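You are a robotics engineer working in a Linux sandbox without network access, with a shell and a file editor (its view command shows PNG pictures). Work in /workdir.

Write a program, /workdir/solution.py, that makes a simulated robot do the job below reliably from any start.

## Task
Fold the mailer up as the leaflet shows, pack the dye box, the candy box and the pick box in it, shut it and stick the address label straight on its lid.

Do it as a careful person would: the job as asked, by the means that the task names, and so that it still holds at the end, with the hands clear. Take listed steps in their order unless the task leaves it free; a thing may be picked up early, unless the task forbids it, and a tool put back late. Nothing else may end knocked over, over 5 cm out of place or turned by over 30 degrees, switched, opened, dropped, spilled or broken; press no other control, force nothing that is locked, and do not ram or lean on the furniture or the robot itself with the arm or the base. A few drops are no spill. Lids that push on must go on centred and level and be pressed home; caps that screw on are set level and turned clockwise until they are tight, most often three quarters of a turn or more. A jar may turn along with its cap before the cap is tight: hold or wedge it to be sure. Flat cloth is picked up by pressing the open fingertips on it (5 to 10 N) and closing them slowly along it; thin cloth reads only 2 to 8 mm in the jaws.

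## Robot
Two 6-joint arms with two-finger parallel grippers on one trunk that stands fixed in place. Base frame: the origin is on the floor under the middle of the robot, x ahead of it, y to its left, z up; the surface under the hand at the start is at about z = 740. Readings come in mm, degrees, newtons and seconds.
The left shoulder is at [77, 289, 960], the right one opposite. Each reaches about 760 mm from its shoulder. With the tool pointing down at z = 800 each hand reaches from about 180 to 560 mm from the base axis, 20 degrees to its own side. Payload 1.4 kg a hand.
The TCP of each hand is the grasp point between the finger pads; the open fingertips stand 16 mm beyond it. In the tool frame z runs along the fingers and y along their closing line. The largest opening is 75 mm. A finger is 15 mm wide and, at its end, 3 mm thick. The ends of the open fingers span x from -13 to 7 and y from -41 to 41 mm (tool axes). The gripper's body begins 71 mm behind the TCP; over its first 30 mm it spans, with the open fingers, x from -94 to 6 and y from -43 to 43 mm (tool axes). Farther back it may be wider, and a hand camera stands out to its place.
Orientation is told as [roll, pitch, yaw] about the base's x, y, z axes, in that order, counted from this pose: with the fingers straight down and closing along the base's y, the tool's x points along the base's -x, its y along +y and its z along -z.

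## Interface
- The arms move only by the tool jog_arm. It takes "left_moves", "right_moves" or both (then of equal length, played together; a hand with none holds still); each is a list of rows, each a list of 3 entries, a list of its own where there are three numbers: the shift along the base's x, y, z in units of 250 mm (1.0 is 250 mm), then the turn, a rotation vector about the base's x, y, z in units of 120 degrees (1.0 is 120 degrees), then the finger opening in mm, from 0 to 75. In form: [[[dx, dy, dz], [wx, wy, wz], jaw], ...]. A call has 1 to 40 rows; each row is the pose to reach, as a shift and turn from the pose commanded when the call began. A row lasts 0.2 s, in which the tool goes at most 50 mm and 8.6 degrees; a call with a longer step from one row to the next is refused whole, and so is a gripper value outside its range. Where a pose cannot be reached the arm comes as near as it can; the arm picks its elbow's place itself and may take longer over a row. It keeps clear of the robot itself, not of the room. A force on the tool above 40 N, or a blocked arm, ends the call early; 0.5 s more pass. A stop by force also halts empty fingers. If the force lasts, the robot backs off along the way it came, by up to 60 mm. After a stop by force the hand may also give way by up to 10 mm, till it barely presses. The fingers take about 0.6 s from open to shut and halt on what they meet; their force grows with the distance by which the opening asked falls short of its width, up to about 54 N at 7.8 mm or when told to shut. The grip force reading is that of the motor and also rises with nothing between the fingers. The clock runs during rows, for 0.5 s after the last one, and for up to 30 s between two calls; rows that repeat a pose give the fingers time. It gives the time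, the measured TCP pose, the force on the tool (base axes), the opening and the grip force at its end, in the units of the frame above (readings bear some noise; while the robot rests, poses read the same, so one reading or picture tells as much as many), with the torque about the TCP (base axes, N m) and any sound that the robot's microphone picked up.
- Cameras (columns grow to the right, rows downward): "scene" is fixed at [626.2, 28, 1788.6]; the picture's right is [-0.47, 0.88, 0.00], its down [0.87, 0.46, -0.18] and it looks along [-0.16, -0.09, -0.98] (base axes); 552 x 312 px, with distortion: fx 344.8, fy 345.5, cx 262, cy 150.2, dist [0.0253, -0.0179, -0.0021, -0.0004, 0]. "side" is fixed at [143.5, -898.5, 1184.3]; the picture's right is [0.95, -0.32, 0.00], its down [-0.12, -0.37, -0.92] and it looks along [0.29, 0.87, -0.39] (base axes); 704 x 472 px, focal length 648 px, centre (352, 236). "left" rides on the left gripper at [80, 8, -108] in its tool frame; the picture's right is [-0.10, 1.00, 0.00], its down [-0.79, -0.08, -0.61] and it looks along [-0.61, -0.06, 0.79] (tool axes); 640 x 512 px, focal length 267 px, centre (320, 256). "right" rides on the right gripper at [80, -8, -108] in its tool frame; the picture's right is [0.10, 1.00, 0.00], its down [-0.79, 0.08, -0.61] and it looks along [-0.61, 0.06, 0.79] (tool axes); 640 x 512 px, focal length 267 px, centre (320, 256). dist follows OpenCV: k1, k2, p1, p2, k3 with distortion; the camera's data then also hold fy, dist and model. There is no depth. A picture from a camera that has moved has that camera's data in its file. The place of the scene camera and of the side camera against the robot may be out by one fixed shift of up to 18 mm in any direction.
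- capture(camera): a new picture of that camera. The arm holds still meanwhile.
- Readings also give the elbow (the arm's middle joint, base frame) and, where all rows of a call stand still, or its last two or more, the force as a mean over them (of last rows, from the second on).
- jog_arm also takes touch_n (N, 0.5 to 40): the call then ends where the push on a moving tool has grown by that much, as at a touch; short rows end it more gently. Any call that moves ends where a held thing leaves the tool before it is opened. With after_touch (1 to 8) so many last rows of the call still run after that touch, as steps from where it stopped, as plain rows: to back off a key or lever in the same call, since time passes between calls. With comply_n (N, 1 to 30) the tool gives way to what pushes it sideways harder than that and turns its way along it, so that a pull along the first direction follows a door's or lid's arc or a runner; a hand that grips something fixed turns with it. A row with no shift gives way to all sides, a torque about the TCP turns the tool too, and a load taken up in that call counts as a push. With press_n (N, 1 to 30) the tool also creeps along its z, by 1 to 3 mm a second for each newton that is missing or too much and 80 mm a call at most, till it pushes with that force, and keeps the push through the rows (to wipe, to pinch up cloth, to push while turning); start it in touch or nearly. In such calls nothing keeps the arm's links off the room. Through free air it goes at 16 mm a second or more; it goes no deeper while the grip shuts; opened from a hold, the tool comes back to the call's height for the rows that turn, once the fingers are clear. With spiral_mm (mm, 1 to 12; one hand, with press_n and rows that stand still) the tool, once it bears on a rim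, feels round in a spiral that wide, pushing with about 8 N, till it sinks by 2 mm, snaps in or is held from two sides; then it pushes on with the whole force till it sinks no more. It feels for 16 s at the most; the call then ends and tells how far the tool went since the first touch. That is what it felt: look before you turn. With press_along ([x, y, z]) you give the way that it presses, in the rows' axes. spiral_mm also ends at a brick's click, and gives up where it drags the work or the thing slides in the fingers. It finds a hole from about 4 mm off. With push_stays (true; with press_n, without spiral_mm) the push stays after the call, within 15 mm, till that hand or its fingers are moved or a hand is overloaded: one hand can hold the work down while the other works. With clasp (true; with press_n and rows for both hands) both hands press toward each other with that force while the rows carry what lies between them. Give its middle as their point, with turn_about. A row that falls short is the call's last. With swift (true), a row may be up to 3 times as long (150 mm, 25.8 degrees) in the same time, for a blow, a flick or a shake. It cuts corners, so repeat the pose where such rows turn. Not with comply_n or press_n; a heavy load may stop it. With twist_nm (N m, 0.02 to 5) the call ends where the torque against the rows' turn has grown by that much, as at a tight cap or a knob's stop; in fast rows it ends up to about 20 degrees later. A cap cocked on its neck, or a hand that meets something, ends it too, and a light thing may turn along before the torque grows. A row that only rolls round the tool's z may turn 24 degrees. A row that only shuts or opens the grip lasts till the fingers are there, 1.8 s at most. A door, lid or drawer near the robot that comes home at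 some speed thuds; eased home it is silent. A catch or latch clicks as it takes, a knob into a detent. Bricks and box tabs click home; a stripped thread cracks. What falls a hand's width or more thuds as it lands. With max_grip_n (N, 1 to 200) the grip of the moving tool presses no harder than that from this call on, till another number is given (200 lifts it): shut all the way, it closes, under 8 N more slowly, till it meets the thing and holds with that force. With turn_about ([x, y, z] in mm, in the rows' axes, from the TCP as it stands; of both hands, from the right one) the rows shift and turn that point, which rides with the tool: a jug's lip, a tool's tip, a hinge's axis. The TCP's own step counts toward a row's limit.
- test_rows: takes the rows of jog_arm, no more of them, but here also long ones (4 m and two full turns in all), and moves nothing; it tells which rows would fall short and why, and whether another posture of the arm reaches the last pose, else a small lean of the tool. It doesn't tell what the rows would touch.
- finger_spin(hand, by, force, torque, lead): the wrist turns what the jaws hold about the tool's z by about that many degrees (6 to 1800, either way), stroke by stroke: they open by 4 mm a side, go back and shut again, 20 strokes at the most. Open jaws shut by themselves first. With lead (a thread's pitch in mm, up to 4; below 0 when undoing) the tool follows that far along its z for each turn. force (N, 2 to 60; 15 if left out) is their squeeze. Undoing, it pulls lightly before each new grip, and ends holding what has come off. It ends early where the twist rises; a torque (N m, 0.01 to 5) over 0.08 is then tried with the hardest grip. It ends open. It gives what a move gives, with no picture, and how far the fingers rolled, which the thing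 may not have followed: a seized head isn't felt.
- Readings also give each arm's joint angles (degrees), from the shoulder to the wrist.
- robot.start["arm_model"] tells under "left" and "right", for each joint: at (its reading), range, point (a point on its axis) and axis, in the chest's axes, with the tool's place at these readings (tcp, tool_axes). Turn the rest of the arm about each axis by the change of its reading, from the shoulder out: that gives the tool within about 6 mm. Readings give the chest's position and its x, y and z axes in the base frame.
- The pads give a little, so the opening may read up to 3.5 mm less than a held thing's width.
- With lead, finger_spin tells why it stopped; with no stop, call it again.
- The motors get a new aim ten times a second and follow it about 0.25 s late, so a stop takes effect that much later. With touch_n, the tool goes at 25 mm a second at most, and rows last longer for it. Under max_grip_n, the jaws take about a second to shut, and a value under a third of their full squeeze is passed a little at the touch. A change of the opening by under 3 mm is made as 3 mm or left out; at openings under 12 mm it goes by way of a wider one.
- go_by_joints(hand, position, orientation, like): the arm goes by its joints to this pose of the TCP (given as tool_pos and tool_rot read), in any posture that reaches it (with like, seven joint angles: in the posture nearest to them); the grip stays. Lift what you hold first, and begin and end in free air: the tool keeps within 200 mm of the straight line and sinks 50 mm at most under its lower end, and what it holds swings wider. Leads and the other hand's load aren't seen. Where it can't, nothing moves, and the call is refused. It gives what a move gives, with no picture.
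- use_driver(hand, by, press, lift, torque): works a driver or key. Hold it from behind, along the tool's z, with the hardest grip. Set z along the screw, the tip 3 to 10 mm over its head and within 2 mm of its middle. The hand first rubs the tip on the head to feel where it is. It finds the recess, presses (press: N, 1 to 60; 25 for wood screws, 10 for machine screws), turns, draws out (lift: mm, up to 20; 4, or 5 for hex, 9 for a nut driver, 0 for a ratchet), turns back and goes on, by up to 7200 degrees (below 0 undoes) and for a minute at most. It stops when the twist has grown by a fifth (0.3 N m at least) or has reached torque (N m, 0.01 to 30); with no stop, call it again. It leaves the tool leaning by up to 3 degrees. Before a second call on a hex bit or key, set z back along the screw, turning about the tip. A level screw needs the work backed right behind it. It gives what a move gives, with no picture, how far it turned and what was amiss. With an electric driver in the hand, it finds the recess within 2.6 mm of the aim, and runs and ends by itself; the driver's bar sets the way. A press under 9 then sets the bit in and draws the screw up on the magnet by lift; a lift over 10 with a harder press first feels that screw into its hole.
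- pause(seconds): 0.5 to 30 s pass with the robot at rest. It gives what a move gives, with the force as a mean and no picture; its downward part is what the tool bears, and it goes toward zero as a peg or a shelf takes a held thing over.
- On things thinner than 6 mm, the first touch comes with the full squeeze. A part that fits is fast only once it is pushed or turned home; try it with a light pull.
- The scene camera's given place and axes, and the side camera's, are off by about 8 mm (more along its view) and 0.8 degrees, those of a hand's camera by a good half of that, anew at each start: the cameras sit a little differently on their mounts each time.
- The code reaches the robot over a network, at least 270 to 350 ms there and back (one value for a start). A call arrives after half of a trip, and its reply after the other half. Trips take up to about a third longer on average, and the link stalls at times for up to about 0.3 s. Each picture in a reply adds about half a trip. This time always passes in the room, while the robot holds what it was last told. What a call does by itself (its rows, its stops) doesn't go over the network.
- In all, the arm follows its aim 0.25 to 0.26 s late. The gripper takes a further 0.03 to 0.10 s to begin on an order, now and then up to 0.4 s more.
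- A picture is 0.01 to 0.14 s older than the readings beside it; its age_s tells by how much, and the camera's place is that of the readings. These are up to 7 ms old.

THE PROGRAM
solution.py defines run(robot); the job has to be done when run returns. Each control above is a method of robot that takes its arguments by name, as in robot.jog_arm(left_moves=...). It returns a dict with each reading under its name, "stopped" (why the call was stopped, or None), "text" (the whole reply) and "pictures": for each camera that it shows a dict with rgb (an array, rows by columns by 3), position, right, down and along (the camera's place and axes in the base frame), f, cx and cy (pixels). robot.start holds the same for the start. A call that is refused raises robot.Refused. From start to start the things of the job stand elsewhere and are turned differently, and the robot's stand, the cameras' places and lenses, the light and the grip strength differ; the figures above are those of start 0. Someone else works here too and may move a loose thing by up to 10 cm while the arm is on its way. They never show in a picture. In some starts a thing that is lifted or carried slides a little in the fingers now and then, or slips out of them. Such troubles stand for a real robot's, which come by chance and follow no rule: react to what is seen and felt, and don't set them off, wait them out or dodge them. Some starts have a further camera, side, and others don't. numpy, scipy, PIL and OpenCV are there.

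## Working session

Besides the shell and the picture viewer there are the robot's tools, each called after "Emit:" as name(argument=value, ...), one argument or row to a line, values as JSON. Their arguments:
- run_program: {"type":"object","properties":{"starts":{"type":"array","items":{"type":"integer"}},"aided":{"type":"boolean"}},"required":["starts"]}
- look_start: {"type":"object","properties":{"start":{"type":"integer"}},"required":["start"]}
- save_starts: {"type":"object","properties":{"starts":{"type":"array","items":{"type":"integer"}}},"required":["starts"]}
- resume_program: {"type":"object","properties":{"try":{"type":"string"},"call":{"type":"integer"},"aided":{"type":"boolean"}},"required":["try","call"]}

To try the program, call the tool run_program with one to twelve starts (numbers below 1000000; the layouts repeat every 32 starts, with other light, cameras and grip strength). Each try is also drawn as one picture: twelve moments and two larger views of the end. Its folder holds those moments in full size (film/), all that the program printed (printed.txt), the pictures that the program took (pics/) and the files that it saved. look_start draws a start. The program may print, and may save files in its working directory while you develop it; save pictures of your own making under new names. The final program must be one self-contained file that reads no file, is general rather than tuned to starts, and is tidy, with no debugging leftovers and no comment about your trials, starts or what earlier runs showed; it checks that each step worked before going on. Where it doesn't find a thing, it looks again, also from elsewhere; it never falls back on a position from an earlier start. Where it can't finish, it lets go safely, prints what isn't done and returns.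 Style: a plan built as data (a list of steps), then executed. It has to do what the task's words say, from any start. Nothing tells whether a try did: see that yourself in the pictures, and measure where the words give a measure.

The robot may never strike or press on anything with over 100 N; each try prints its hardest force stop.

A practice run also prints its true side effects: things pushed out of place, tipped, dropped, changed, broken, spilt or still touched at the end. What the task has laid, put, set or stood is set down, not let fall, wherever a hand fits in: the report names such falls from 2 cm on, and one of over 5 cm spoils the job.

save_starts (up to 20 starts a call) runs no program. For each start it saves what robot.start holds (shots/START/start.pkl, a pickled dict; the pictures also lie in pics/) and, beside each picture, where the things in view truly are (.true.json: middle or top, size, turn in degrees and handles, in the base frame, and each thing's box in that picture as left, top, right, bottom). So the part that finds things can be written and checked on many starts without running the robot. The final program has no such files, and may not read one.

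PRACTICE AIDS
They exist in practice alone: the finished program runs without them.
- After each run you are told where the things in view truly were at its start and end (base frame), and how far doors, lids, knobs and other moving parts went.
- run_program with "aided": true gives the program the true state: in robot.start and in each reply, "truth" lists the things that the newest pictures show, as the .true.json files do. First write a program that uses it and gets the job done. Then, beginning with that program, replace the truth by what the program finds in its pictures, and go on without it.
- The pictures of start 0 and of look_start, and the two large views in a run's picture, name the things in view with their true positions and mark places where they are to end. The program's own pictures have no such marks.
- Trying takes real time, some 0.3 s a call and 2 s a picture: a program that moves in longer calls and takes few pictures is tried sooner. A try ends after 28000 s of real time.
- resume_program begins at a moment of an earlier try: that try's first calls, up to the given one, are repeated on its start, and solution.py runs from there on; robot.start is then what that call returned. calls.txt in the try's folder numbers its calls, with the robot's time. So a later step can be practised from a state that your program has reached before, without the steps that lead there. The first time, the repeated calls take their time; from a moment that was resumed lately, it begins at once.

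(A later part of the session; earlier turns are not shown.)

```bash
cd /workdir; ls; wc -l src/*.py; cat solution.py; cat dev.py; cat dry.py
```

```text
__pycache__
build.py
calfit.py
chk.py
cl.py
comp.py
dev.py
dry.py
ed.py
ev.py
exp.py
geo.py
job.py
kin.py
lib.py
montage.py
ms.py
off.py
old
ops.py
ops2.py
ops3.py
ops4.py
ops5.py
ops6.py
ops7.py
ops8.py
ops9.py
palm.py
pics
probe_an.py
rect.py
reg.py
regress.py
rig.py
runs
scenes.py
shots
solution.py
src
st.py
start0
states
survey.py
t.py
t1.py
t2.py
t3.py
t4.py
t5.py
tabs.py
tops.py
truths.py
v
vis.py
   121 src/a_geometry.py
   382 src/b_arm.py
   126 src/c_mailer.py
   272 src/d_view.py
   127 src/d_view2.py
   109 src/e_rig.py
   113 src/f_survey.py
   107 src/g_place.py
   148 src/h_fold.py
   369 src/i_fold.py
   293 src/j_pack.py
   157 src/k_shut.py
   102 src/l_label.py
    67 src/z_plan.py
  2493 total
import sys; sys.path.insert(0,'/workdir')
import dev
def run(robot): dev.main(robot,override=False,attempts=2,last=0)
"""development wrapper: logging and truth (not part of the final program)"""
import sys,pickle,time,traceback,os,glob,re
sys.path.insert(0,'/workdir')
import numpy as np
import job
from job import *
np.set_printoptions(precision=1,suppress=True,linewidth=200)
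T={};NOW={};PICS=[];MOVES=[];LOOKS=[];N=[0];J=[None];CFG=dict(override=False,last=99,verbose=False,attempts=2)
RUN=os.path.basename(os.getcwd());START=int(RUN.split('start')[-1].split('_')[0]) if 'start' in RUN else -1
def short(n): return ''.join(w[0] for w in n.split()).upper()
_call=Rig.call
def call(self,control,**a):
    N[0]+=1
    r=_call(self,control,**a)
    read={k:v for k,v in self.last.items() if k not in('pictures','truth','text')}
    if control=='capture':
        NOW.clear()
        for t in r.get('truth') or []: T[t['name']]=NOW[t['name']]=t
        PICS.append(dict(cam=a['camera'],pic={k:v for k,v in r['pictures'][a['camera']].items() if k!='rgb'},read=read,n=N[0],truth=r.get('truth'),
                         png=cv2.imencode('.png',r['pictures'][a['camera']]['rgb'])[1],mailer=copy.deepcopy(J[0].mailer) if J[0] else None))
    else: MOVES.append(dict(n=N[0],control=control,kw={k:v for k,v in a.items() if not k.endswith('moves')},read=read,aim={h.name:h.aim for h in self.hands},
                            where=[f.name+':%d'%f.lineno for f in traceback.extract_stack()[-8:-1] if f.filename.endswith('job.py')]))
    if r.get('heard') and 'click' not in r['heard']: print('   heard',N[0],r['heard'][:60])
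    return r
Rig.call=call
def true_angles(src=None): return {k[7:]:t['now'] for k,t in (src or NOW).items() if k.startswith('mailer ') and 'now' in t}
_locate=job.locate
def locate(views,mailer,spans,*a,**k):
    t0=time.process_time();seen,share=_locate(views,mailer,spans,*a,**k);tr=true_angles()
    LOOKS.append(dict(pic=len(PICS)-1,prior=copy.deepcopy(mailer),spans=spans,args=(a,k),seen=copy.deepcopy(seen),share=share,cpu=time.process_time()-t0))
    bad=[n for n in spans if n in tr and abs(tr[n]-seen.angles[n])>5]
    if bad or share<.55 or CFG['verbose']: print('   look',len(PICS)-1,'n',N[0],'share %.2f'%share,' '.join('%s %.0f/%.0f'%(short(n),seen.angles[n],tr.get(n,np.nan)) for n in spans))
    if CFG['override']:
        for n in bad: seen.angles[n]=tr[n]
    return seen,share
job.locate=locate
def traced(name,show):
    f=getattr(job,name)
    def g(*a,**k):
        r=f(*a,**k);print('  ',name,'p%d'%(len(PICS)-1),show(r,*a));return r
    setattr(job,name,g)
def rel(p,m): return p and (m.to_local(p.origin)[:2].round(1).tolist(),round(float(p.yaw-m.yaw),1))
def true_label():
    l,m=T.get('address label'),T.get('mailer');return l and m and (rel(Frame(*l['centre'][:2],l['yaw']),Frame(*m['centre'][:2],m['yaw'])),l['centre'][2])
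traced('sits_well',lambda r,*a:(a[2],r));traced('drag_box',lambda r,j,h,n:(n,j.boxes[n]));traced('bring_mailer',lambda r,j:r) if 0 else None
traced('find_label_over',lambda r,v,m,h:(rel(r,m),'true',true_label()))
_let_go=job.let_go
def let_go(j):
    print('   n',N[0],[f.name+':%d'%f.lineno for f in traceback.extract_tb(sys.exc_info()[2])][1:4])
    try: j.rig.call('capture',camera='scene')
    except Trouble: pass
    _let_go(j)
job.let_go=let_go
def save(**k):
    j=J[0];pickle.dump(dict(pics=PICS,moves=MOVES,looks=LOOKS,cal={h.name:h.calibration.values for h in j.rig.hands},wood={h.name:h.wood for h in j.rig.hands},**k),open('log.pkl','wb'))
def keep(j,i):
    robot,last=j.rig.robot,j.rig.last;j.rig.robot=None;j.rig.last={k:v for k,v in last.items() if k not in('pictures','truth')}
    os.makedirs('/workdir/states',exist_ok=True)
    pickle.dump((j,i,N[0],T),open('/workdir/states/%s_%02d_%d_%.1f.pkl'%(RUN,i,N[0],last['time']),'wb'));j.rig.robot,j.rig.last=robot,last
def restore(robot):
    t=robot.start['time'];c=[]
    for f in glob.glob('/workdir/states/*_start%d_*.pkl'%START):
        c.append((abs(float(f[:-4].split('_')[-1])-t),f))
    f=min(c)[1];j,i,N[0],tt=pickle.load(open(f,'rb'));T.update(tt);j.rig.robot,j.rig.last=robot,robot.start
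    print('resumed',os.path.basename(f),'dt %.1f'%min(c)[0]);return j,i
def state(j):
    m=j.mailer;t=T.get('mailer');s='M %.0f,%.0f,%.0f'%(m.x,m.y,m.yaw)
    if t: s+=' d%.0f,%.0f,%.0f'%(m.x-t['centre'][0],m.y-t['centre'][1],wrap(m.yaw-t['yaw']))
    return s
def main(robot,**cfg):
    CFG.update(cfg);first=0
    if robot.start['time']>1: j,first=restore(robot)
    else: j=Job(robot)
    J[0]=j;old=true_angles(T) if T else {};t0=time.time()
    try:
        for i,step in list(enumerate(PLAN))[first:CFG['last']+1]:
            if i>first: keep(j,i)
            if not perform(j,*step,attempts=CFG['attempts']): raise RuntimeError('step')
            new=true_angles(T) if T else {}
            print(i,step[1].__name__,'n%d t%.0f'%(N[0],j.rig.last['time']),state(j),' '.join('%s=%.0f'%(short(k),v) for k,v in new.items() if abs(v-old.get(k,0))>3));old=new
        keep(j,i+1)
    except Exception as e:
        print('FAILED',i,'n',N[0],repr(e)[:250],[f.name+':%d'%f.lineno for f in traceback.extract_tb(e.__traceback__)][2:])
    for c in ('scene','side'):
        try: j.rig.call('capture',camera=c)
        except Trouble: pass
    print('end',state(j),' '.join('%s=%.0f'%(short(k),v) for k,v in true_angles(T).items() if abs(v)>3),'real %.0f'%(time.time()-t0));save()
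def tell(j,tag,hand=None,cams=('side','scene'),only=None):
    a={}
    for c in cams:
        try: j.rig.call('capture',camera=c);a.update(true_angles())
        except Trouble: pass
    s=''
    if hand:
        sp=hand.spot();s='tip %s jaw %.1f g%.0f F %s'%(sp.tip.round(1),hand.opening,j.rig.last[hand.name+'_gripper_force'],vec(*j.rig.last[hand.name+'_contact_force']).round())
    t=T['mailer'];print(tag,'p%d'%(len(PICS)-1),s,'M',t['centre'],t['yaw'],' '.join('%s=%.0f'%(short(k),v) for k,v in sorted(a.items()) if abs(v)>3 and (only is None or any(o in k for o in only))))
"""dry run with an ideal robot: reach, clearances, call counts (development only)"""
from off import *
import io,contextlib
class Ideal:
    class Refused(Exception): pass
    def __init__(s,read): s.start=s.r={k:v for k,v in read.items() if k not in('pictures','truth')};s.r['time']=0;s.n=0;s.job=None;s.log=[];s.width=2.2;s.quiet=False
    def put(s,h,p,R,jaw):
        s.r=dict(s.r);s.r[h+'_tool_pos']=list(p);s.r[h+'_tool_rot']=list(Rotation.from_matrix(R@LEVEL).as_euler('xyz',degrees=True));s.r[h+'_opening']=jaw;s.r['stopped']=None;s.r['text']='';s.r['heard']='' if s.quiet else 'click, click'
    def jog_arm(s,**k):
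        s.n+=1
        for hand in s.job.rig.hands:
            rows=k.get(hand.name+'_moves')
            if not rows: continue
            p0,R0=hand.aim;where=[f.name for f in __import__('traceback').extract_stack() if f.filename.endswith('job.py') and f.name not in('send','call','follow','go','perform')]
            s.quiet=False
            g,l=arm_solids(hand.other);other=np.vstack([*g,dense(g[-3:],30)]);card=s.job.mailer.surface();prev=(vec(0,0,0),UPRIGHT)
            for d,w,jaw in rows:
                d,W=vec(*d)*250,rotation(vec(*w)*120);p,R=p0+d,W@R0
                if np.linalg.norm(d-prev[0])>50.01 or np.linalg.norm(rotation_vector(W@prev[1].T))>8.6: s.log.append(('STEP',where[-2:],-99))
                prev=d,W;s.r['time']+=.2
                q=inverse(hand.side,p,R);pt,Rt,_=hand.calibration.true_pose(q)
                if leeway(hand.side,p,R)<1.01: s.log.append(('reach '+hand.name[0],where[-2:],leeway(hand.side,p,R)))
                for tag,pts,lim in (('other',other,25),('clutter',s.job.rig.clutter,8),('card',card,10 if where[-1]=='travel' else -99),('slab',SLABP,8)):
                    x=gap(pts,hand.side,pt,Rt,jaw) if len(pts) else 99
                    if x<lim: s.log.append((tag+' '+hand.name[0],where[-2:],x))
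                x=wgap(dense(s.job.mailer.polygons(),10),hand.side,pt,Rt)
                if x<15: s.log.append(('WRIST '+hand.name[0],where[-2:],x))
            if set(where)&{'move_box','put_in_mailer'}: width=s.box
            else: width=9 if 'press_home' in where else 2.2
            s.put(hand.name,p,R,max(jaw,width) if jaw==0 else jaw);s.r[hand.name+'_contact_force']=[0,0,0]
        s.r['time']+=.9;return s.r
    def go_by_joints(s,**k): s.n+=1;return s.r
    def pause(s,seconds): s.r['time']+=seconds;return s.r
def wgap(points,side,position,axes):
    wrist=position-axes@WRIST;out=np.cross(axes[:,2],(300*side-wrist[1],wrist[0]-60,0));out/=np.linalg.norm(out)
    l=(points-wrist)@out;r=np.linalg.norm(points-wrist-l[:,None]*out,axis=1)
    return clearance(np.abs(l-52)-52,r-34)
SLABP=corners((166,140,110),range(-450,451,25),(855,))
job.Rig.shoot=lambda s,h=None:(setattr(s.robot,'n',s.robot.n+1),V())[1]
class V:
    open=1
    def hide(s,*a): pass
    def cover(s,*a): return -1 if 'take_label' in [f.name for f in __import__('traceback').extract_stack()] else 1
job.locate=lambda views,m,spans,far=False:(m.changed(),1)
_st=job.stroke
def stroke(hand,leaf,angle,top,tilt):
    _st(hand,leaf,angle,top,tilt);hand.rig.mailer.angles[leaf.crease]=18 if angle<6 else 31 if angle<22 else 60
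job.stroke=stroke
_tu=job.crease_front_wall
def crease_front_wall(j):
    j.mailer.angles['front wall']=30;_tu(j)
PLAN[6]=(PLAN[6][0],crease_front_wall,())
job.Hand.push=lambda s:vec(0,0,-20)
_ep=job.ear_push
_mb=job.move_box
def move_box(j,hand,name,*a,**k):
    j.rig.robot.box=BOXES[name][1]-1;return _mb(j,hand,name,*a,**k)
job.move_box=move_box
_pm=job.put_in_mailer
def put_in_mailer(j,hand,name):
    j.rig.robot.box=BOXES[name][1]-1;return _pm(j,hand,name)
job.put_in_mailer=put_in_mailer
job.sits_well=lambda *a:(True,0)
job.bare=lambda v:0
job.white=lambda v,l=0:0
job.find_label_over=lambda v,m,h:Frame(m.x+(12 if h>100 else 3),m.y,m.yaw+3)
job.print=lambda *a:None
def lim(j,hand,name):
    j.picture(hand,INTO);return 1000*(j.mailer.distance(j.boxes[name])<60),0
job.look_into_mailer=lim
def dry(s,scenes=pickle.load(open('v/scenes.pkl','rb')),last=99):
    r=Ideal(pickle.load(open('/workdir/shots/28/start.pkl','rb')));j=Job(r);r.job=j
    b,j.boxes,j.label,j.table=copy.deepcopy(scenes[s]);j.mailer.put(b);j.rig.clutter=j.table.clutter()
    job.find_box=lambda v,name,c:j.boxes[name];job.find_label=lambda v,c:j.label
    look=job.look_at_leaf
    def look_at_leaf(j,hand,leaf):
        if 'ear' in leaf.crease and hand.other.spot().tip[2]<20 and getattr(j,'seen',None)==leaf.crease: j.mailer.angles[leaf.crease]=87
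        j.seen=leaf.crease if hand.other.spot().tip[2]<20 else None
        return look(j,hand,leaf)
    job.look_at_leaf=look_at_leaf;out=[];t0=time.process_time()
    for h in j.rig.hands: rest(h)
    r.log=[]
    try:
        for i,(title,action,args) in list(enumerate(PLAN))[1:last+1]:
            action(j,*[getattr(j.rig,a,a) for a in args]);worst={}
            for tag,where,x in r.log: k=tag+' '+'/'.join(where);worst[k]=min(worst.get(k,99),x)
            r.log=[]
            if worst: out.append('  %d M%.0f,%.0f,%.0f '%(i,j.mailer.x,j.mailer.y,j.mailer.yaw)+'; '.join('%s %.0f'%kv for kv in worst.items()))
    except Exception as e:
        import traceback;out.append('  FAILED %d %r %s'%(i,e,[f.name+':%d'%f.lineno for f in traceback.extract_tb(e.__traceback__)][1:]))
    job.look_at_leaf=look
    print('==',s,'calls',r.n,'time %.0f cpu %.0f'%(r.r['time'],time.process_time()-t0));print('\n'.join(out),flush=True);return j
if __name__=='__main__':
    for s in sys.argv[1:]: dry(int(s))
```

```bash
cd /workdir; cat src/a_geometry.py src/b_arm.py
```

```text
"""Folds the mailer, packs the three boxes in it, shuts it and sticks the address label on its lid.

Lengths are in mm, angles in degrees and forces in N. Hand poses are written for the right hand in a
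frame on the table (u to the right, v away from the robot, z up) and are mirrored for the left hand.
"""
import copy
import itertools
import math
import re
from contextlib import contextmanager, suppress
from dataclasses import dataclass, replace

import cv2
import numpy as np
from scipy import ndimage
from scipy.spatial.transform import Rotation

TABLE = 740.0
UPRIGHT = np.eye(3)


class Trouble(Exception):
    """A step did not go as it should."""


class OutOfReach(Trouble):
    """A hand did not get to where it was sent."""


# ---------------------------------------------------------------- geometry

def vec(*values):
    return np.array(values, float)


def rotation(vector):
    return cv2.Rodrigues(np.radians(np.asarray(vector, float)))[0]


def rotation_vector(matrix):
    return Rotation.from_matrix(matrix).as_rotvec(degrees=True)


def rx(angle):
    return rotation((angle, 0, 0))


def ry(angle):
    return rotation((0, angle, 0))


def rz(angle):
    return rotation((0, 0, angle))


def polar(angle):
    return vec(math.cos(math.radians(angle)), math.sin(math.radians(angle)))


def wrap(angle, period=360):
    return (angle + period / 2) % period - period / 2


def corners(*spans):
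    return np.array(list(itertools.product(*spans)), float)


def rectangle(length, width, height=0, shift=0):
    return vec((1, 1, 0), (-1, 1, 0), (-1, -1, 0), (1, -1, 0)) * vec(length, width, 0) / 2 + vec(0, shift, height)


def dense(polygons, step=12):
    """Points along the outlines of polygons."""
    return np.vstack([np.linspace(start, end, 1 + int(np.linalg.norm(end - start) / step), endpoint=False)
                      for polygon in polygons for start, end in zip(polygon, np.roll(polygon, -1, axis=0))])


@dataclass
class Frame:
    """A place on the table. At a yaw of -90 its v axis points straight away from the robot."""
    x: float
    y: float
    yaw: float = -90.0

    @property
    def origin(self):
        return vec(self.x, self.y, TABLE)

    @property
    def axes(self):
        return rz(self.yaw)

    def to_base(self, points):
        return np.asarray(points, float) @ self.axes.T + self.origin

    def to_local(self, points):
        return (np.asarray(points, float) - self.origin) @ self.axes

    def place(self):
        return Frame(self.x, self.y, self.yaw)

    def put(self, other):
        self.x, self.y, self.yaw = other.x, other.y, other.yaw

    def distance(self, other):
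        return math.hypot(self.x - other.x, self.y - other.y)


def climb(score, start, steps, rounds=3):
    """Pattern search for the highest score near start."""
    best, steps = np.array(start, float), np.array(steps, float)
    top = score(best)
    for _ in range(rounds):
        for _ in range(12):
            trials = [best + sign * step for step in np.diag(steps) for sign in (1, -1)]
            scores = [score(trial) for trial in trials]
            if max(scores) <= top:
                break
            best, top = trials[int(np.argmax(scores))], max(scores)
        steps /= 2
    return best, top


# ---------------------------------------------------------------- arms

TIP = 16.0                                              # fingertips beyond the TCP
WRIST = vec(44, 0, 166.3)                               # the TCP from the wrist, in tool axes
CAMERA_PITCH = 37.7
DOWN = (0, 0, -1)
LEVEL = np.diag([-1.0, 1.0, -1.0])                      # tool axes at roll, pitch, yaw = 0
PLAIN = vec((0, -1, 0), (-1, 0, 0), (0, 0, -1))         # the same in a frame at a yaw of -90
JOINT_RANGE = vec((-148, 173), (-88, 118), (22, 175), (-88, 88), (2, 178), (-118, 118))
STIFFNESS = vec(320, 320, 320, 36, 15, 12)              # N m per radian
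SAG = vec(0, 1.5, 0.8, 3.1, 8.0, 1.7)                   # bend beyond the readings, per metre of the hand's lever
FOOT = corners((120, 170), range(-450, 451, 30), (TABLE + 70, TABLE + 118))     # the robot's foot, which the arms keep off
FINGER = ((16, -5.5, 2), (-6, -29, 5.5), (-28, -56, 14), (-44, -94, 23), (-55, -94, 24.5))  # z, least x, thickness


def forward(side, angles):
    """TCP, tool axes, joint points and joint axes of the left (side 1) or right (side -1) arm."""
    y = 300 * side
    points = vec((60, y, 960), (80, y, 960), (80, y, 1224), (20, y, 1469), (20, y, 1543), (20, y, 1543))
    axes = vec((0, 0, -side), (0, 1, 0), (0, 1, 0), (0, 1, 0), (-side, 0, 0), (0, 1, 0))
    turn, shift = UPRIGHT, np.zeros(3)
    for i, angle in enumerate(angles):
        step = rotation(axes[i] * angle)
        placed = turn @ points[i] + shift
        axes[i], turn = turn @ axes[i], turn @ step
        shift, points[i] = placed - turn @ points[i], placed
    return turn @ vec(64, 133.7 * side, 1543) + shift, turn @ vec((1, 0, 0), (0, 0, -side), (0, side, 0)), points, axes


def inverse(side, position, axes):
    """Joint angles for a tool pose, or None beyond the arm's length."""
    wx, wy, wz = (position - axes @ WRIST - (60, 300 * side, 960)).tolist()
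    (xx, yx, zx), (xy, yy, zy), (xz, yz, zz) = axes.tolist()
    swing = math.atan2(wy, wx)
    cos, sin = math.cos(swing), math.sin(swing)
    pitch = math.atan2(zx * cos + zy * sin, zz) % math.tau
    out, up = math.hypot(wx, wy) - 20 - 74 * math.sin(pitch), wz - 74 * math.cos(pitch)
    upper, fore = 264, math.hypot(60, 245)
    bend = (out ** 2 + up ** 2 - upper ** 2 - fore ** 2) / (2 * upper * fore)
    if abs(bend) > 1:
        return None
    bend = math.acos(bend)
    shoulder = math.atan2(out, up) - math.atan2(fore * math.sin(bend), upper + fore * math.cos(bend))
    elbow = bend + math.atan2(60, 245)
    tilt = math.acos(max(-1, min(1, side * (zx * sin - zy * cos))))
    a, b, c = cos * math.cos(pitch), sin * math.cos(pitch), -math.sin(pitch)
    roll = side * math.atan2(a * yx + b * yy + c * yz, a * xx + b * xy + c * xz)
    return np.degrees((-side * swing, shoulder, elbow, pitch - shoulder - elbow, tilt, roll))


def leeway(side, position, axes):
    """How far the joints stay within their ranges."""
    angles = inverse(side, position, axes)
    if angles is None:
        return -60.0
    return min((angles - JOINT_RANGE[:, 0]).min(), (JOINT_RANGE[:, 1] - angles).min())


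def within_reach(side, position, axes):
    """The pose itself, or the nearest one pitched or rolled about the fingertips that the arm reaches."""
    if leeway(side, position, axes) > 0.5:
        return position, axes
    tip = position + TIP * axes[:, 2]
    across = vec(300 * side - tip[1], tip[0] - 60, 0)
    for angle, axis, sign in itertools.product(range(1, 50), (across / np.linalg.norm(across), axes[:, 2]), (1, -1)):
        turned = rotation(axis * angle * sign) @ axes
        if leeway(side, tip - TIP * turned[:, 2], turned) > 0.5:
            return tip - TIP * turned[:, 2], turned
    raise OutOfReach("a pose is out of reach")


def levers(side, angles, point=None):
    """Joint torques in N m per newton at a point, or else at the hand's centre of mass."""
    position, axes, points, joint_axes = forward(side, angles)
    point = position - axes @ (30, 0, 85) if point is None else point
    return np.cross(joint_axes, (point - points) / 1000)


class Calibration:
    """How an arm truly stands: shift and turn of its base, joint offsets, shift and turn of its camera."""
    USUAL = vec(1.8, 0, -1, 0, -1, 0, 0, 0.2, 0.1, 0.1, 0, 0, 0, 0, 0, 0, 0, 0)
    SPREAD = vec(9, 2.5, 1, 0.35, 0.5, 0.4, 0.5, 0.5, 0.4, 1.9, 1.6, 2.8, 3, 3.5, 12, 0.4, 0.4, 0.4)

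    def __init__(self, side, values=USUAL):
        self.side, self.values, self.offsets = side, values, values[6:12]
        self.mount = np.r_[ry(-CAMERA_PITCH) @ values[12:15], values[15:]]
        shoulder = vec(60, 300 * side, 960)
        self.turn = rotation(values[3:6])
        self.shift = values[:3] + shoulder - self.turn @ shoulder

    def bend(self, angles):
        return self.offsets + SAG * (levers(self.side, angles) @ DOWN)

    def true_pose(self, angles):
        """TCP, tool axes and joint points at these joint readings."""
        position, axes, points, _ = forward(self.side, angles + self.bend(angles))
        return self.turn @ position + self.shift, self.turn @ axes, points @ self.turn.T + self.shift

    def readings(self, position, axes):
        """The joint readings at which the tool truly has this pose, or a near one."""
        angles = inverse(self.side, *within_reach(self.side, self.turn.T @ (position - self.shift), self.turn.T @ axes))
        return angles - self.bend(angles)

    def camera_pose(self, view):
        """Where the hand's camera truly was for a picture."""
        (read, read_axes), (position, axes, _) = forward(self.side, view.angles)[:2], self.true_pose(view.angles)
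        position = position + axes @ (read_axes.T @ (view.given.position - read) + self.mount[:3])
        return position, axes @ rotation(self.mount[3:]) @ read_axes.T @ view.given.axes

    def fingertip_pixels(self, view):
        """Where the open fingertips show in a picture."""
        position, axes = forward(self.side, view.angles)[:2]
        camera = view.given.moved(np.r_[axes @ self.mount[:3], axes @ self.mount[3:]])
        return camera.project(corners((6,), (-39.2, 39.2), (15.5,)) @ axes.T + position)


def gripper_parts(jaw):
    """The gripper as convex sets of points in tool axes: finger pieces, body, motor and camera."""
    parts = [np.vstack([corners((x, 6.5), (sign * jaw / 2, sign * (jaw / 2 + thick)), (z,)) for z, x, thick in pair])
             for pair in zip(FINGER, FINGER[1:]) for sign in (1, -1)]
    motor = vec(*[(*(30 * polar(angle) - (44, 0)), z) for angle in range(0, 360, 45) for z in (-81, -205)])
    return parts + [corners((-94, 7), (-43, 43), (-53, -81)), motor, corners((-15, 108), (-20, 20), (-106, -140))]


def gap(points, side, position, axes, jaw):
    """How far the gripper and the wrist's motor are from the nearest of these points; negative if one is within them."""
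    half = max(43, jaw / 2 + 24)
    middles = vec((-11, 0, 5), (-25, 0, -17), (-44, 0, -54), (-44, 0, -160), (46, 0, -123))
    sizes = vec((18, jaw / 2 + 6, 11), (32, jaw / 2 + 14, 11), (51, half, 27), (30, 30, 80), (62, 20, 17))
    wrist = position - axes @ WRIST
    out = np.cross(axes[:, 2], (300 * side - wrist[1], wrist[0] - 60, 0))
    out /= np.linalg.norm(out)
    motor = np.abs((points - wrist - 52 * out) @ np.c_[out, axes[:, 2], np.cross(out, axes[:, 2])]) - (52, 33, 33)
    beyond = np.vstack([motor, *(np.abs((points - position) @ axes - middles[:, None]) - sizes[:, None])])
    return (np.linalg.norm(np.maximum(beyond, 0), axis=1) + np.minimum(beyond.max(axis=1), 0)).min()


def between(start, end, step, turn_step):
    """Evenly spaced poses after one pose up to another."""
    shift, turn = end[0] - start[0], rotation_vector(end[1] @ start[1].T)
    count = math.ceil(max(np.linalg.norm(shift) / step, np.linalg.norm(turn) / turn_step, 1e-6))
    return [(start[0] + share * shift, rotation(share * turn) @ start[1]) for share in np.arange(1, count + 1) / count]


@dataclass
class Spot:
    """A pose of the hand, given by where a fingertip is."""
    tip: tuple
    turn: np.ndarray = None     # from fingers down, closing along u
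    jaw: float = 0
    push: tuple = (0, 0, 0)     # force that the tip is to exert
    finger: int = 0             # which tip: 0 midway; unturned, 1 is the outer and -1 the inner one
    grip: float = None          # opening to ask for, where the card is to keep the fingers at jaw

    def __post_init__(self):
        self.tip = np.array(self.tip, float)
        self.turn = UPRIGHT if self.turn is None else self.turn

    def shifted(self, u=0, v=0, z=0):
        return replace(self, tip=self.tip + (u, v, z))

    def backed(self, distance):
        """The same pose, drawn back along the fingers."""
        return replace(self, tip=self.tip + distance * self.turn[:, 2])

    def centred(self):
        """The same pose, given by the point between the fingertips."""
        return replace(self, tip=self.tip - self.turn[:, 0] * self.finger * self.jaw / 2, finger=0)

    def raised(self):
        """Higher by as much as a leaning fingertip's corner hangs below its middle."""
        return self.shifted(z=6 * abs(self.turn[2, 1]))

    def pressing(self, force):
        return replace(self, push=(0, 0, -force))

    def opened(self, jaw):
        return replace(self, jaw=jaw, grip=None)


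class Hand:
    """One arm. It keeps track of its commanded pose and allows for the give of its joints."""

    def __init__(self, rig, name, frame):
        self.rig, self.name, self.frame = rig, name, frame
        self.side = 1 if name == "left" else -1
        self.mirror = np.diag([-self.side, 1.0, 1.0])
        self.calibration, self.wood = Calibration(self.side), None
        self.aim, self.sure, self.jaw = self.reading(), True, min(75.0, self.opening)

    @property
    def other(self):
        return self.rig.right if self.side == 1 else self.rig.left

    @property
    def opening(self):
        return self.rig.last[self.name + "_opening"]

    @property
    def force(self):
        return np.linalg.norm(self.rig.last[self.name + "_contact_force"])

    @contextmanager
    def working_in(self, frame):
        usual, self.frame = self.frame, frame
        try:
            yield
        finally:
            self.frame = usual

    def reading(self):
        turn = Rotation.from_euler("xyz", self.rig.last[self.name + "_tool_rot"], degrees=True).as_matrix()
        return vec(*self.rig.last[self.name + "_tool_pos"]), turn @ LEVEL

    def angles(self):
        return inverse(self.side, *self.reading())

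    def true_pose(self):
        return self.calibration.true_pose(self.angles())

    def spot(self, finger=0):
        """Where the hand is now, in its frame."""
        position, axes = self.true_pose()[:2]
        turn = self.mirror @ self.frame.axes.T @ axes @ np.diag([1, -self.side, 1]) @ PLAIN.T
        tip = self.mirror @ self.frame.to_local(position) + turn @ vec(finger * self.opening / 2, 0, -TIP)
        return Spot(tip, turn, self.opening, finger=finger, grip=self.jaw)

    def pose(self, spot, frame=None):
        """TCP and tool axes for a spot."""
        frame = frame or self.frame
        centre = spot.tip - spot.turn @ vec(spot.finger * spot.jaw / 2, 0, -TIP)
        axes = frame.axes @ self.mirror @ spot.turn @ PLAIN @ np.diag([1, -self.side, 1])
        return frame.to_base(self.mirror @ centre), axes

    def leeway(self, spots, frame=None):
        return min(leeway(self.side, *self.pose(spot, frame)) for spot in spots)

    def command(self, spot, frame=None):
        """The pose and opening to command so that the hand comes to the spot and pushes as it says."""
        frame = frame or self.frame
        angles = self.calibration.readings(*self.pose(spot, frame))
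        position, axes = forward(self.side, angles)[:2]
        tip = position + axes @ (0, self.side * spot.finger * spot.jaw / 2, TIP)
        torque = levers(self.side, angles, tip) @ frame.axes @ self.mirror @ spot.push
        position, axes = forward(self.side, angles + np.degrees(torque / STIFFNESS))[:2]
        return position, axes, spot.jaw if spot.grip is None else spot.grip

    def push(self):
        """The force that the fingertips exert, from how far the joints trail their command."""
        position, axes = self.reading()
        angles, aimed = self.angles(), inverse(self.side, *within_reach(self.side, *self.aim))
        weight = 1 / vec(1, 1, 1, 0.15, 0.1, 0.1)
        lever = levers(self.side, angles, position + TIP * axes[:, 2]) * weight[:, None]
        force = np.linalg.lstsq(lever, np.radians(aimed - angles) * STIFFNESS * weight, rcond=None)[0]
        return self.mirror @ self.frame.axes.T @ force

    def go(self, *spots, **options):
        return self.follow([self.command(spot) for spot in spots], **options)

    def risk(self, pose, jaw, obstacles):
        """Grows as a pose comes near to obstacles or to the ends of the joints' ranges."""
        return max(0, 25 - gap(obstacles, self.side, *pose, jaw)) ** 2 + 30 * max(0, 2 - leeway(self.side, *pose))

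    def travel(self, spot, speed=240, rest=0):
        """Goes to a spot through free air, over or round the mailer and the other hand."""
        mailer, obstacles = self.rig.mailer, self.rig.obstacles(self)
        start, goal, jaw = self.true_pose()[:2], self.pose(spot), max(spot.jaw, self.opening)

        def moved(pose, height, out=-np.inf, front=np.inf):
            u, v, z = self.mirror @ mailer.to_local(pose[0])
            return mailer.to_base(self.mirror @ (max(u, out), min(v, front), max(z, height))), pose[1]

        def cost(way):
            legs = list(zip([start] + way, way + [goal]))
            if max(np.linalg.norm(rotation_vector(a[1] @ b[1].T)) for a, b in legs) > 160:
                return np.inf
            return sum(self.risk(pose, jaw, obstacles) + 3 for leg in legs for pose in between(*leg, 30, 12))

        end = self.command(spot)
        halfway = forward(self.side, (self.angles() + self.calibration.readings(*goal)) / 2)[1]
        ways = [[], [((start[0] + goal[0]) / 2, halfway)]]
        for height in (120, 200, 260):
            first, last = moved(start, height), moved(goal, height)
            ways += [[first], [last], [first, last], [first, ((first[0] + last[0]) / 2, halfway), last],
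                     [first, moved(start, height, 290), moved(goal, height, 290), last]]
            ways += [[first, (moved(start, height, 280, -50)[0], axes), last] for axes in (start[1], goal[1], halfway)]
        vias = [(*forward(self.side, self.calibration.readings(*pose))[:2], self.jaw) for pose in min(ways, key=cost)]
        self.follow(vias + [end], speed=speed, rest=rest)
        if not self.sure:
            self.anchor()
            self.follow([end], speed=speed, rest=rest)

    def grip(self, jaw, rest=3, **options):
        return self.follow([(*self.aim, jaw)], rest=rest, **options)

    def nudge(self, shift, **options):
        return self.follow([(self.aim[0] + shift, self.aim[1], self.jaw)], **options)

    def follow(self, goals, speed=200, spin=40, rest=0, **options):
        """Moves through commanded poses, then stands still for so many rows. Returns what was heard."""
        rows = [(*within_reach(self.side, *pose), goal[2])
                for start, goal in zip([self.aim] + goals, goals) for pose in between(start, goal, speed / 5, spin / 5)]
        rows += rows[-1:] * rest
        heard = ""
        while rows:
            rows = [(*pose, rows[0][2]) for pose in between(self.aim, rows[0], 49, 8.4)[:-1]] + rows
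            done = self.send(rows[:40], options)
            rows, heard = rows[done:], heard + str(self.rig.last.get("heard") or "")
        return heard

    def send(self, rows, options):
        """One jog call. Returns how many of the rows are done."""
        start, start_axes = self.aim
        moves = [[((position - start) / 250).tolist(), (rotation_vector(axes @ start_axes.T) / 120).tolist(), float(jaw)]
                 for position, axes, jaw in rows]
        reply = self.rig.call("jog_arm", **{self.name + "_moves": moves}, **options)
        stopped = str(reply["stopped"] or "")
        row = re.search(r"row (\d+)", stopped)
        done = min(max(int(row.group(1)), 1), len(rows)) if row else len(rows)
        position, axes, self.jaw = rows[done - 1]
        reached = self.reading()
        if "press_n" in options:
            position, self.sure = vec(*position[:2], reached[0][2] - max(0, reply[self.name + "_contact_force"][2]) / 2), False
        self.aim = reached if "now the measured" in stopped else (position, axes)
        if stopped and "left the tool" not in stopped:
            self.aim = reached
            raise Trouble(f"the {self.name} hand was stopped: {stopped}")
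        if "out of reach" in reply["text"]:
            short = max(np.linalg.norm(position - reached[0]), 2.5 * np.linalg.norm(rotation_vector(axes @ reached[1].T)))
            self.aim, self.sure = reached if short > 14 else self.aim, False
            if short > 28:
                raise OutOfReach(f"the {self.name} hand does not get to where it is sent")
        return done

    def miss(self, spot, speed=60):
        """Goes to a spot in free air. Returns how far the joints' friction keeps the tip from it."""
        self.go(spot, speed=speed, rest=2)
        return np.clip(spot.tip - self.spot(spot.finger).tip, -7, 7)

    def settle(self, spot):
        """Lowers the fingertips till they press as the spot says. Returns how much higher than the spot that is."""
        height, touch = 3.0, [spot.pressing(0).shifted(z=-3)] * 2
        for _ in range(4):
            self.go(*touch, spot.shifted(z=height), speed=30, rest=1)
            excess, touch = spot.push[2] - self.push()[2] - 3, []
            if abs(excess) < 3:
                break
            height += np.clip(excess / 4, -3, 3)
        return height

    def pinch(self, spot, **options):
        """Shuts the fingers on card."""
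        self.go(spot, rest=4, max_grip_n=200, **options)
        if self.opening < 1:
            raise Trouble(f"the {self.name} hand missed the card")

    def swing(self, spots, force, frames=itertools.repeat(None), **options):
        """Moves on from the first spot through the others while it presses the work down on the table."""
        goals = [self.command(spot, frame) for spot, frame in zip(spots, frames)]
        sunk = vec(0, 0, self.aim[0][2] - goals[0][0][2])
        return self.follow([(position + sunk, axes, jaw) for position, axes, jaw in goals[1:]], speed=60, spin=25,
                           press_n=force, press_along=DOWN, **options)

    def leave(self, jaw=24, distance=90):
        """Lets go and draws back along the fingers, or upward if the robot's foot is near."""
        self.grip(jaw, max_grip_n=200)
        back = -distance * self.aim[1][:, 2]
        clear = gap(FOOT, self.side, self.aim[0] + back, self.aim[1], jaw) > 20
        with suppress(OutOfReach):
            self.nudge(back if clear else (0, 0, 0.8 * distance), speed=150, rest=1)
        self.anchor()

    def anchor(self):
        """Makes the commanded pose certain again after pressing. The hand has to be in free air."""
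        position, axes = self.reading()
        angles = Rotation.from_matrix(axes @ LEVEL).as_euler("xyz", degrees=True)
        with suppress(Trouble):
            self.rig.call("go_by_joints", hand=self.name, position=position.tolist(), orientation=angles.tolist(),
                          like=self.rig.last[self.name + "_joint angles"])
            self.aim, self.sure = (position, axes), True
```

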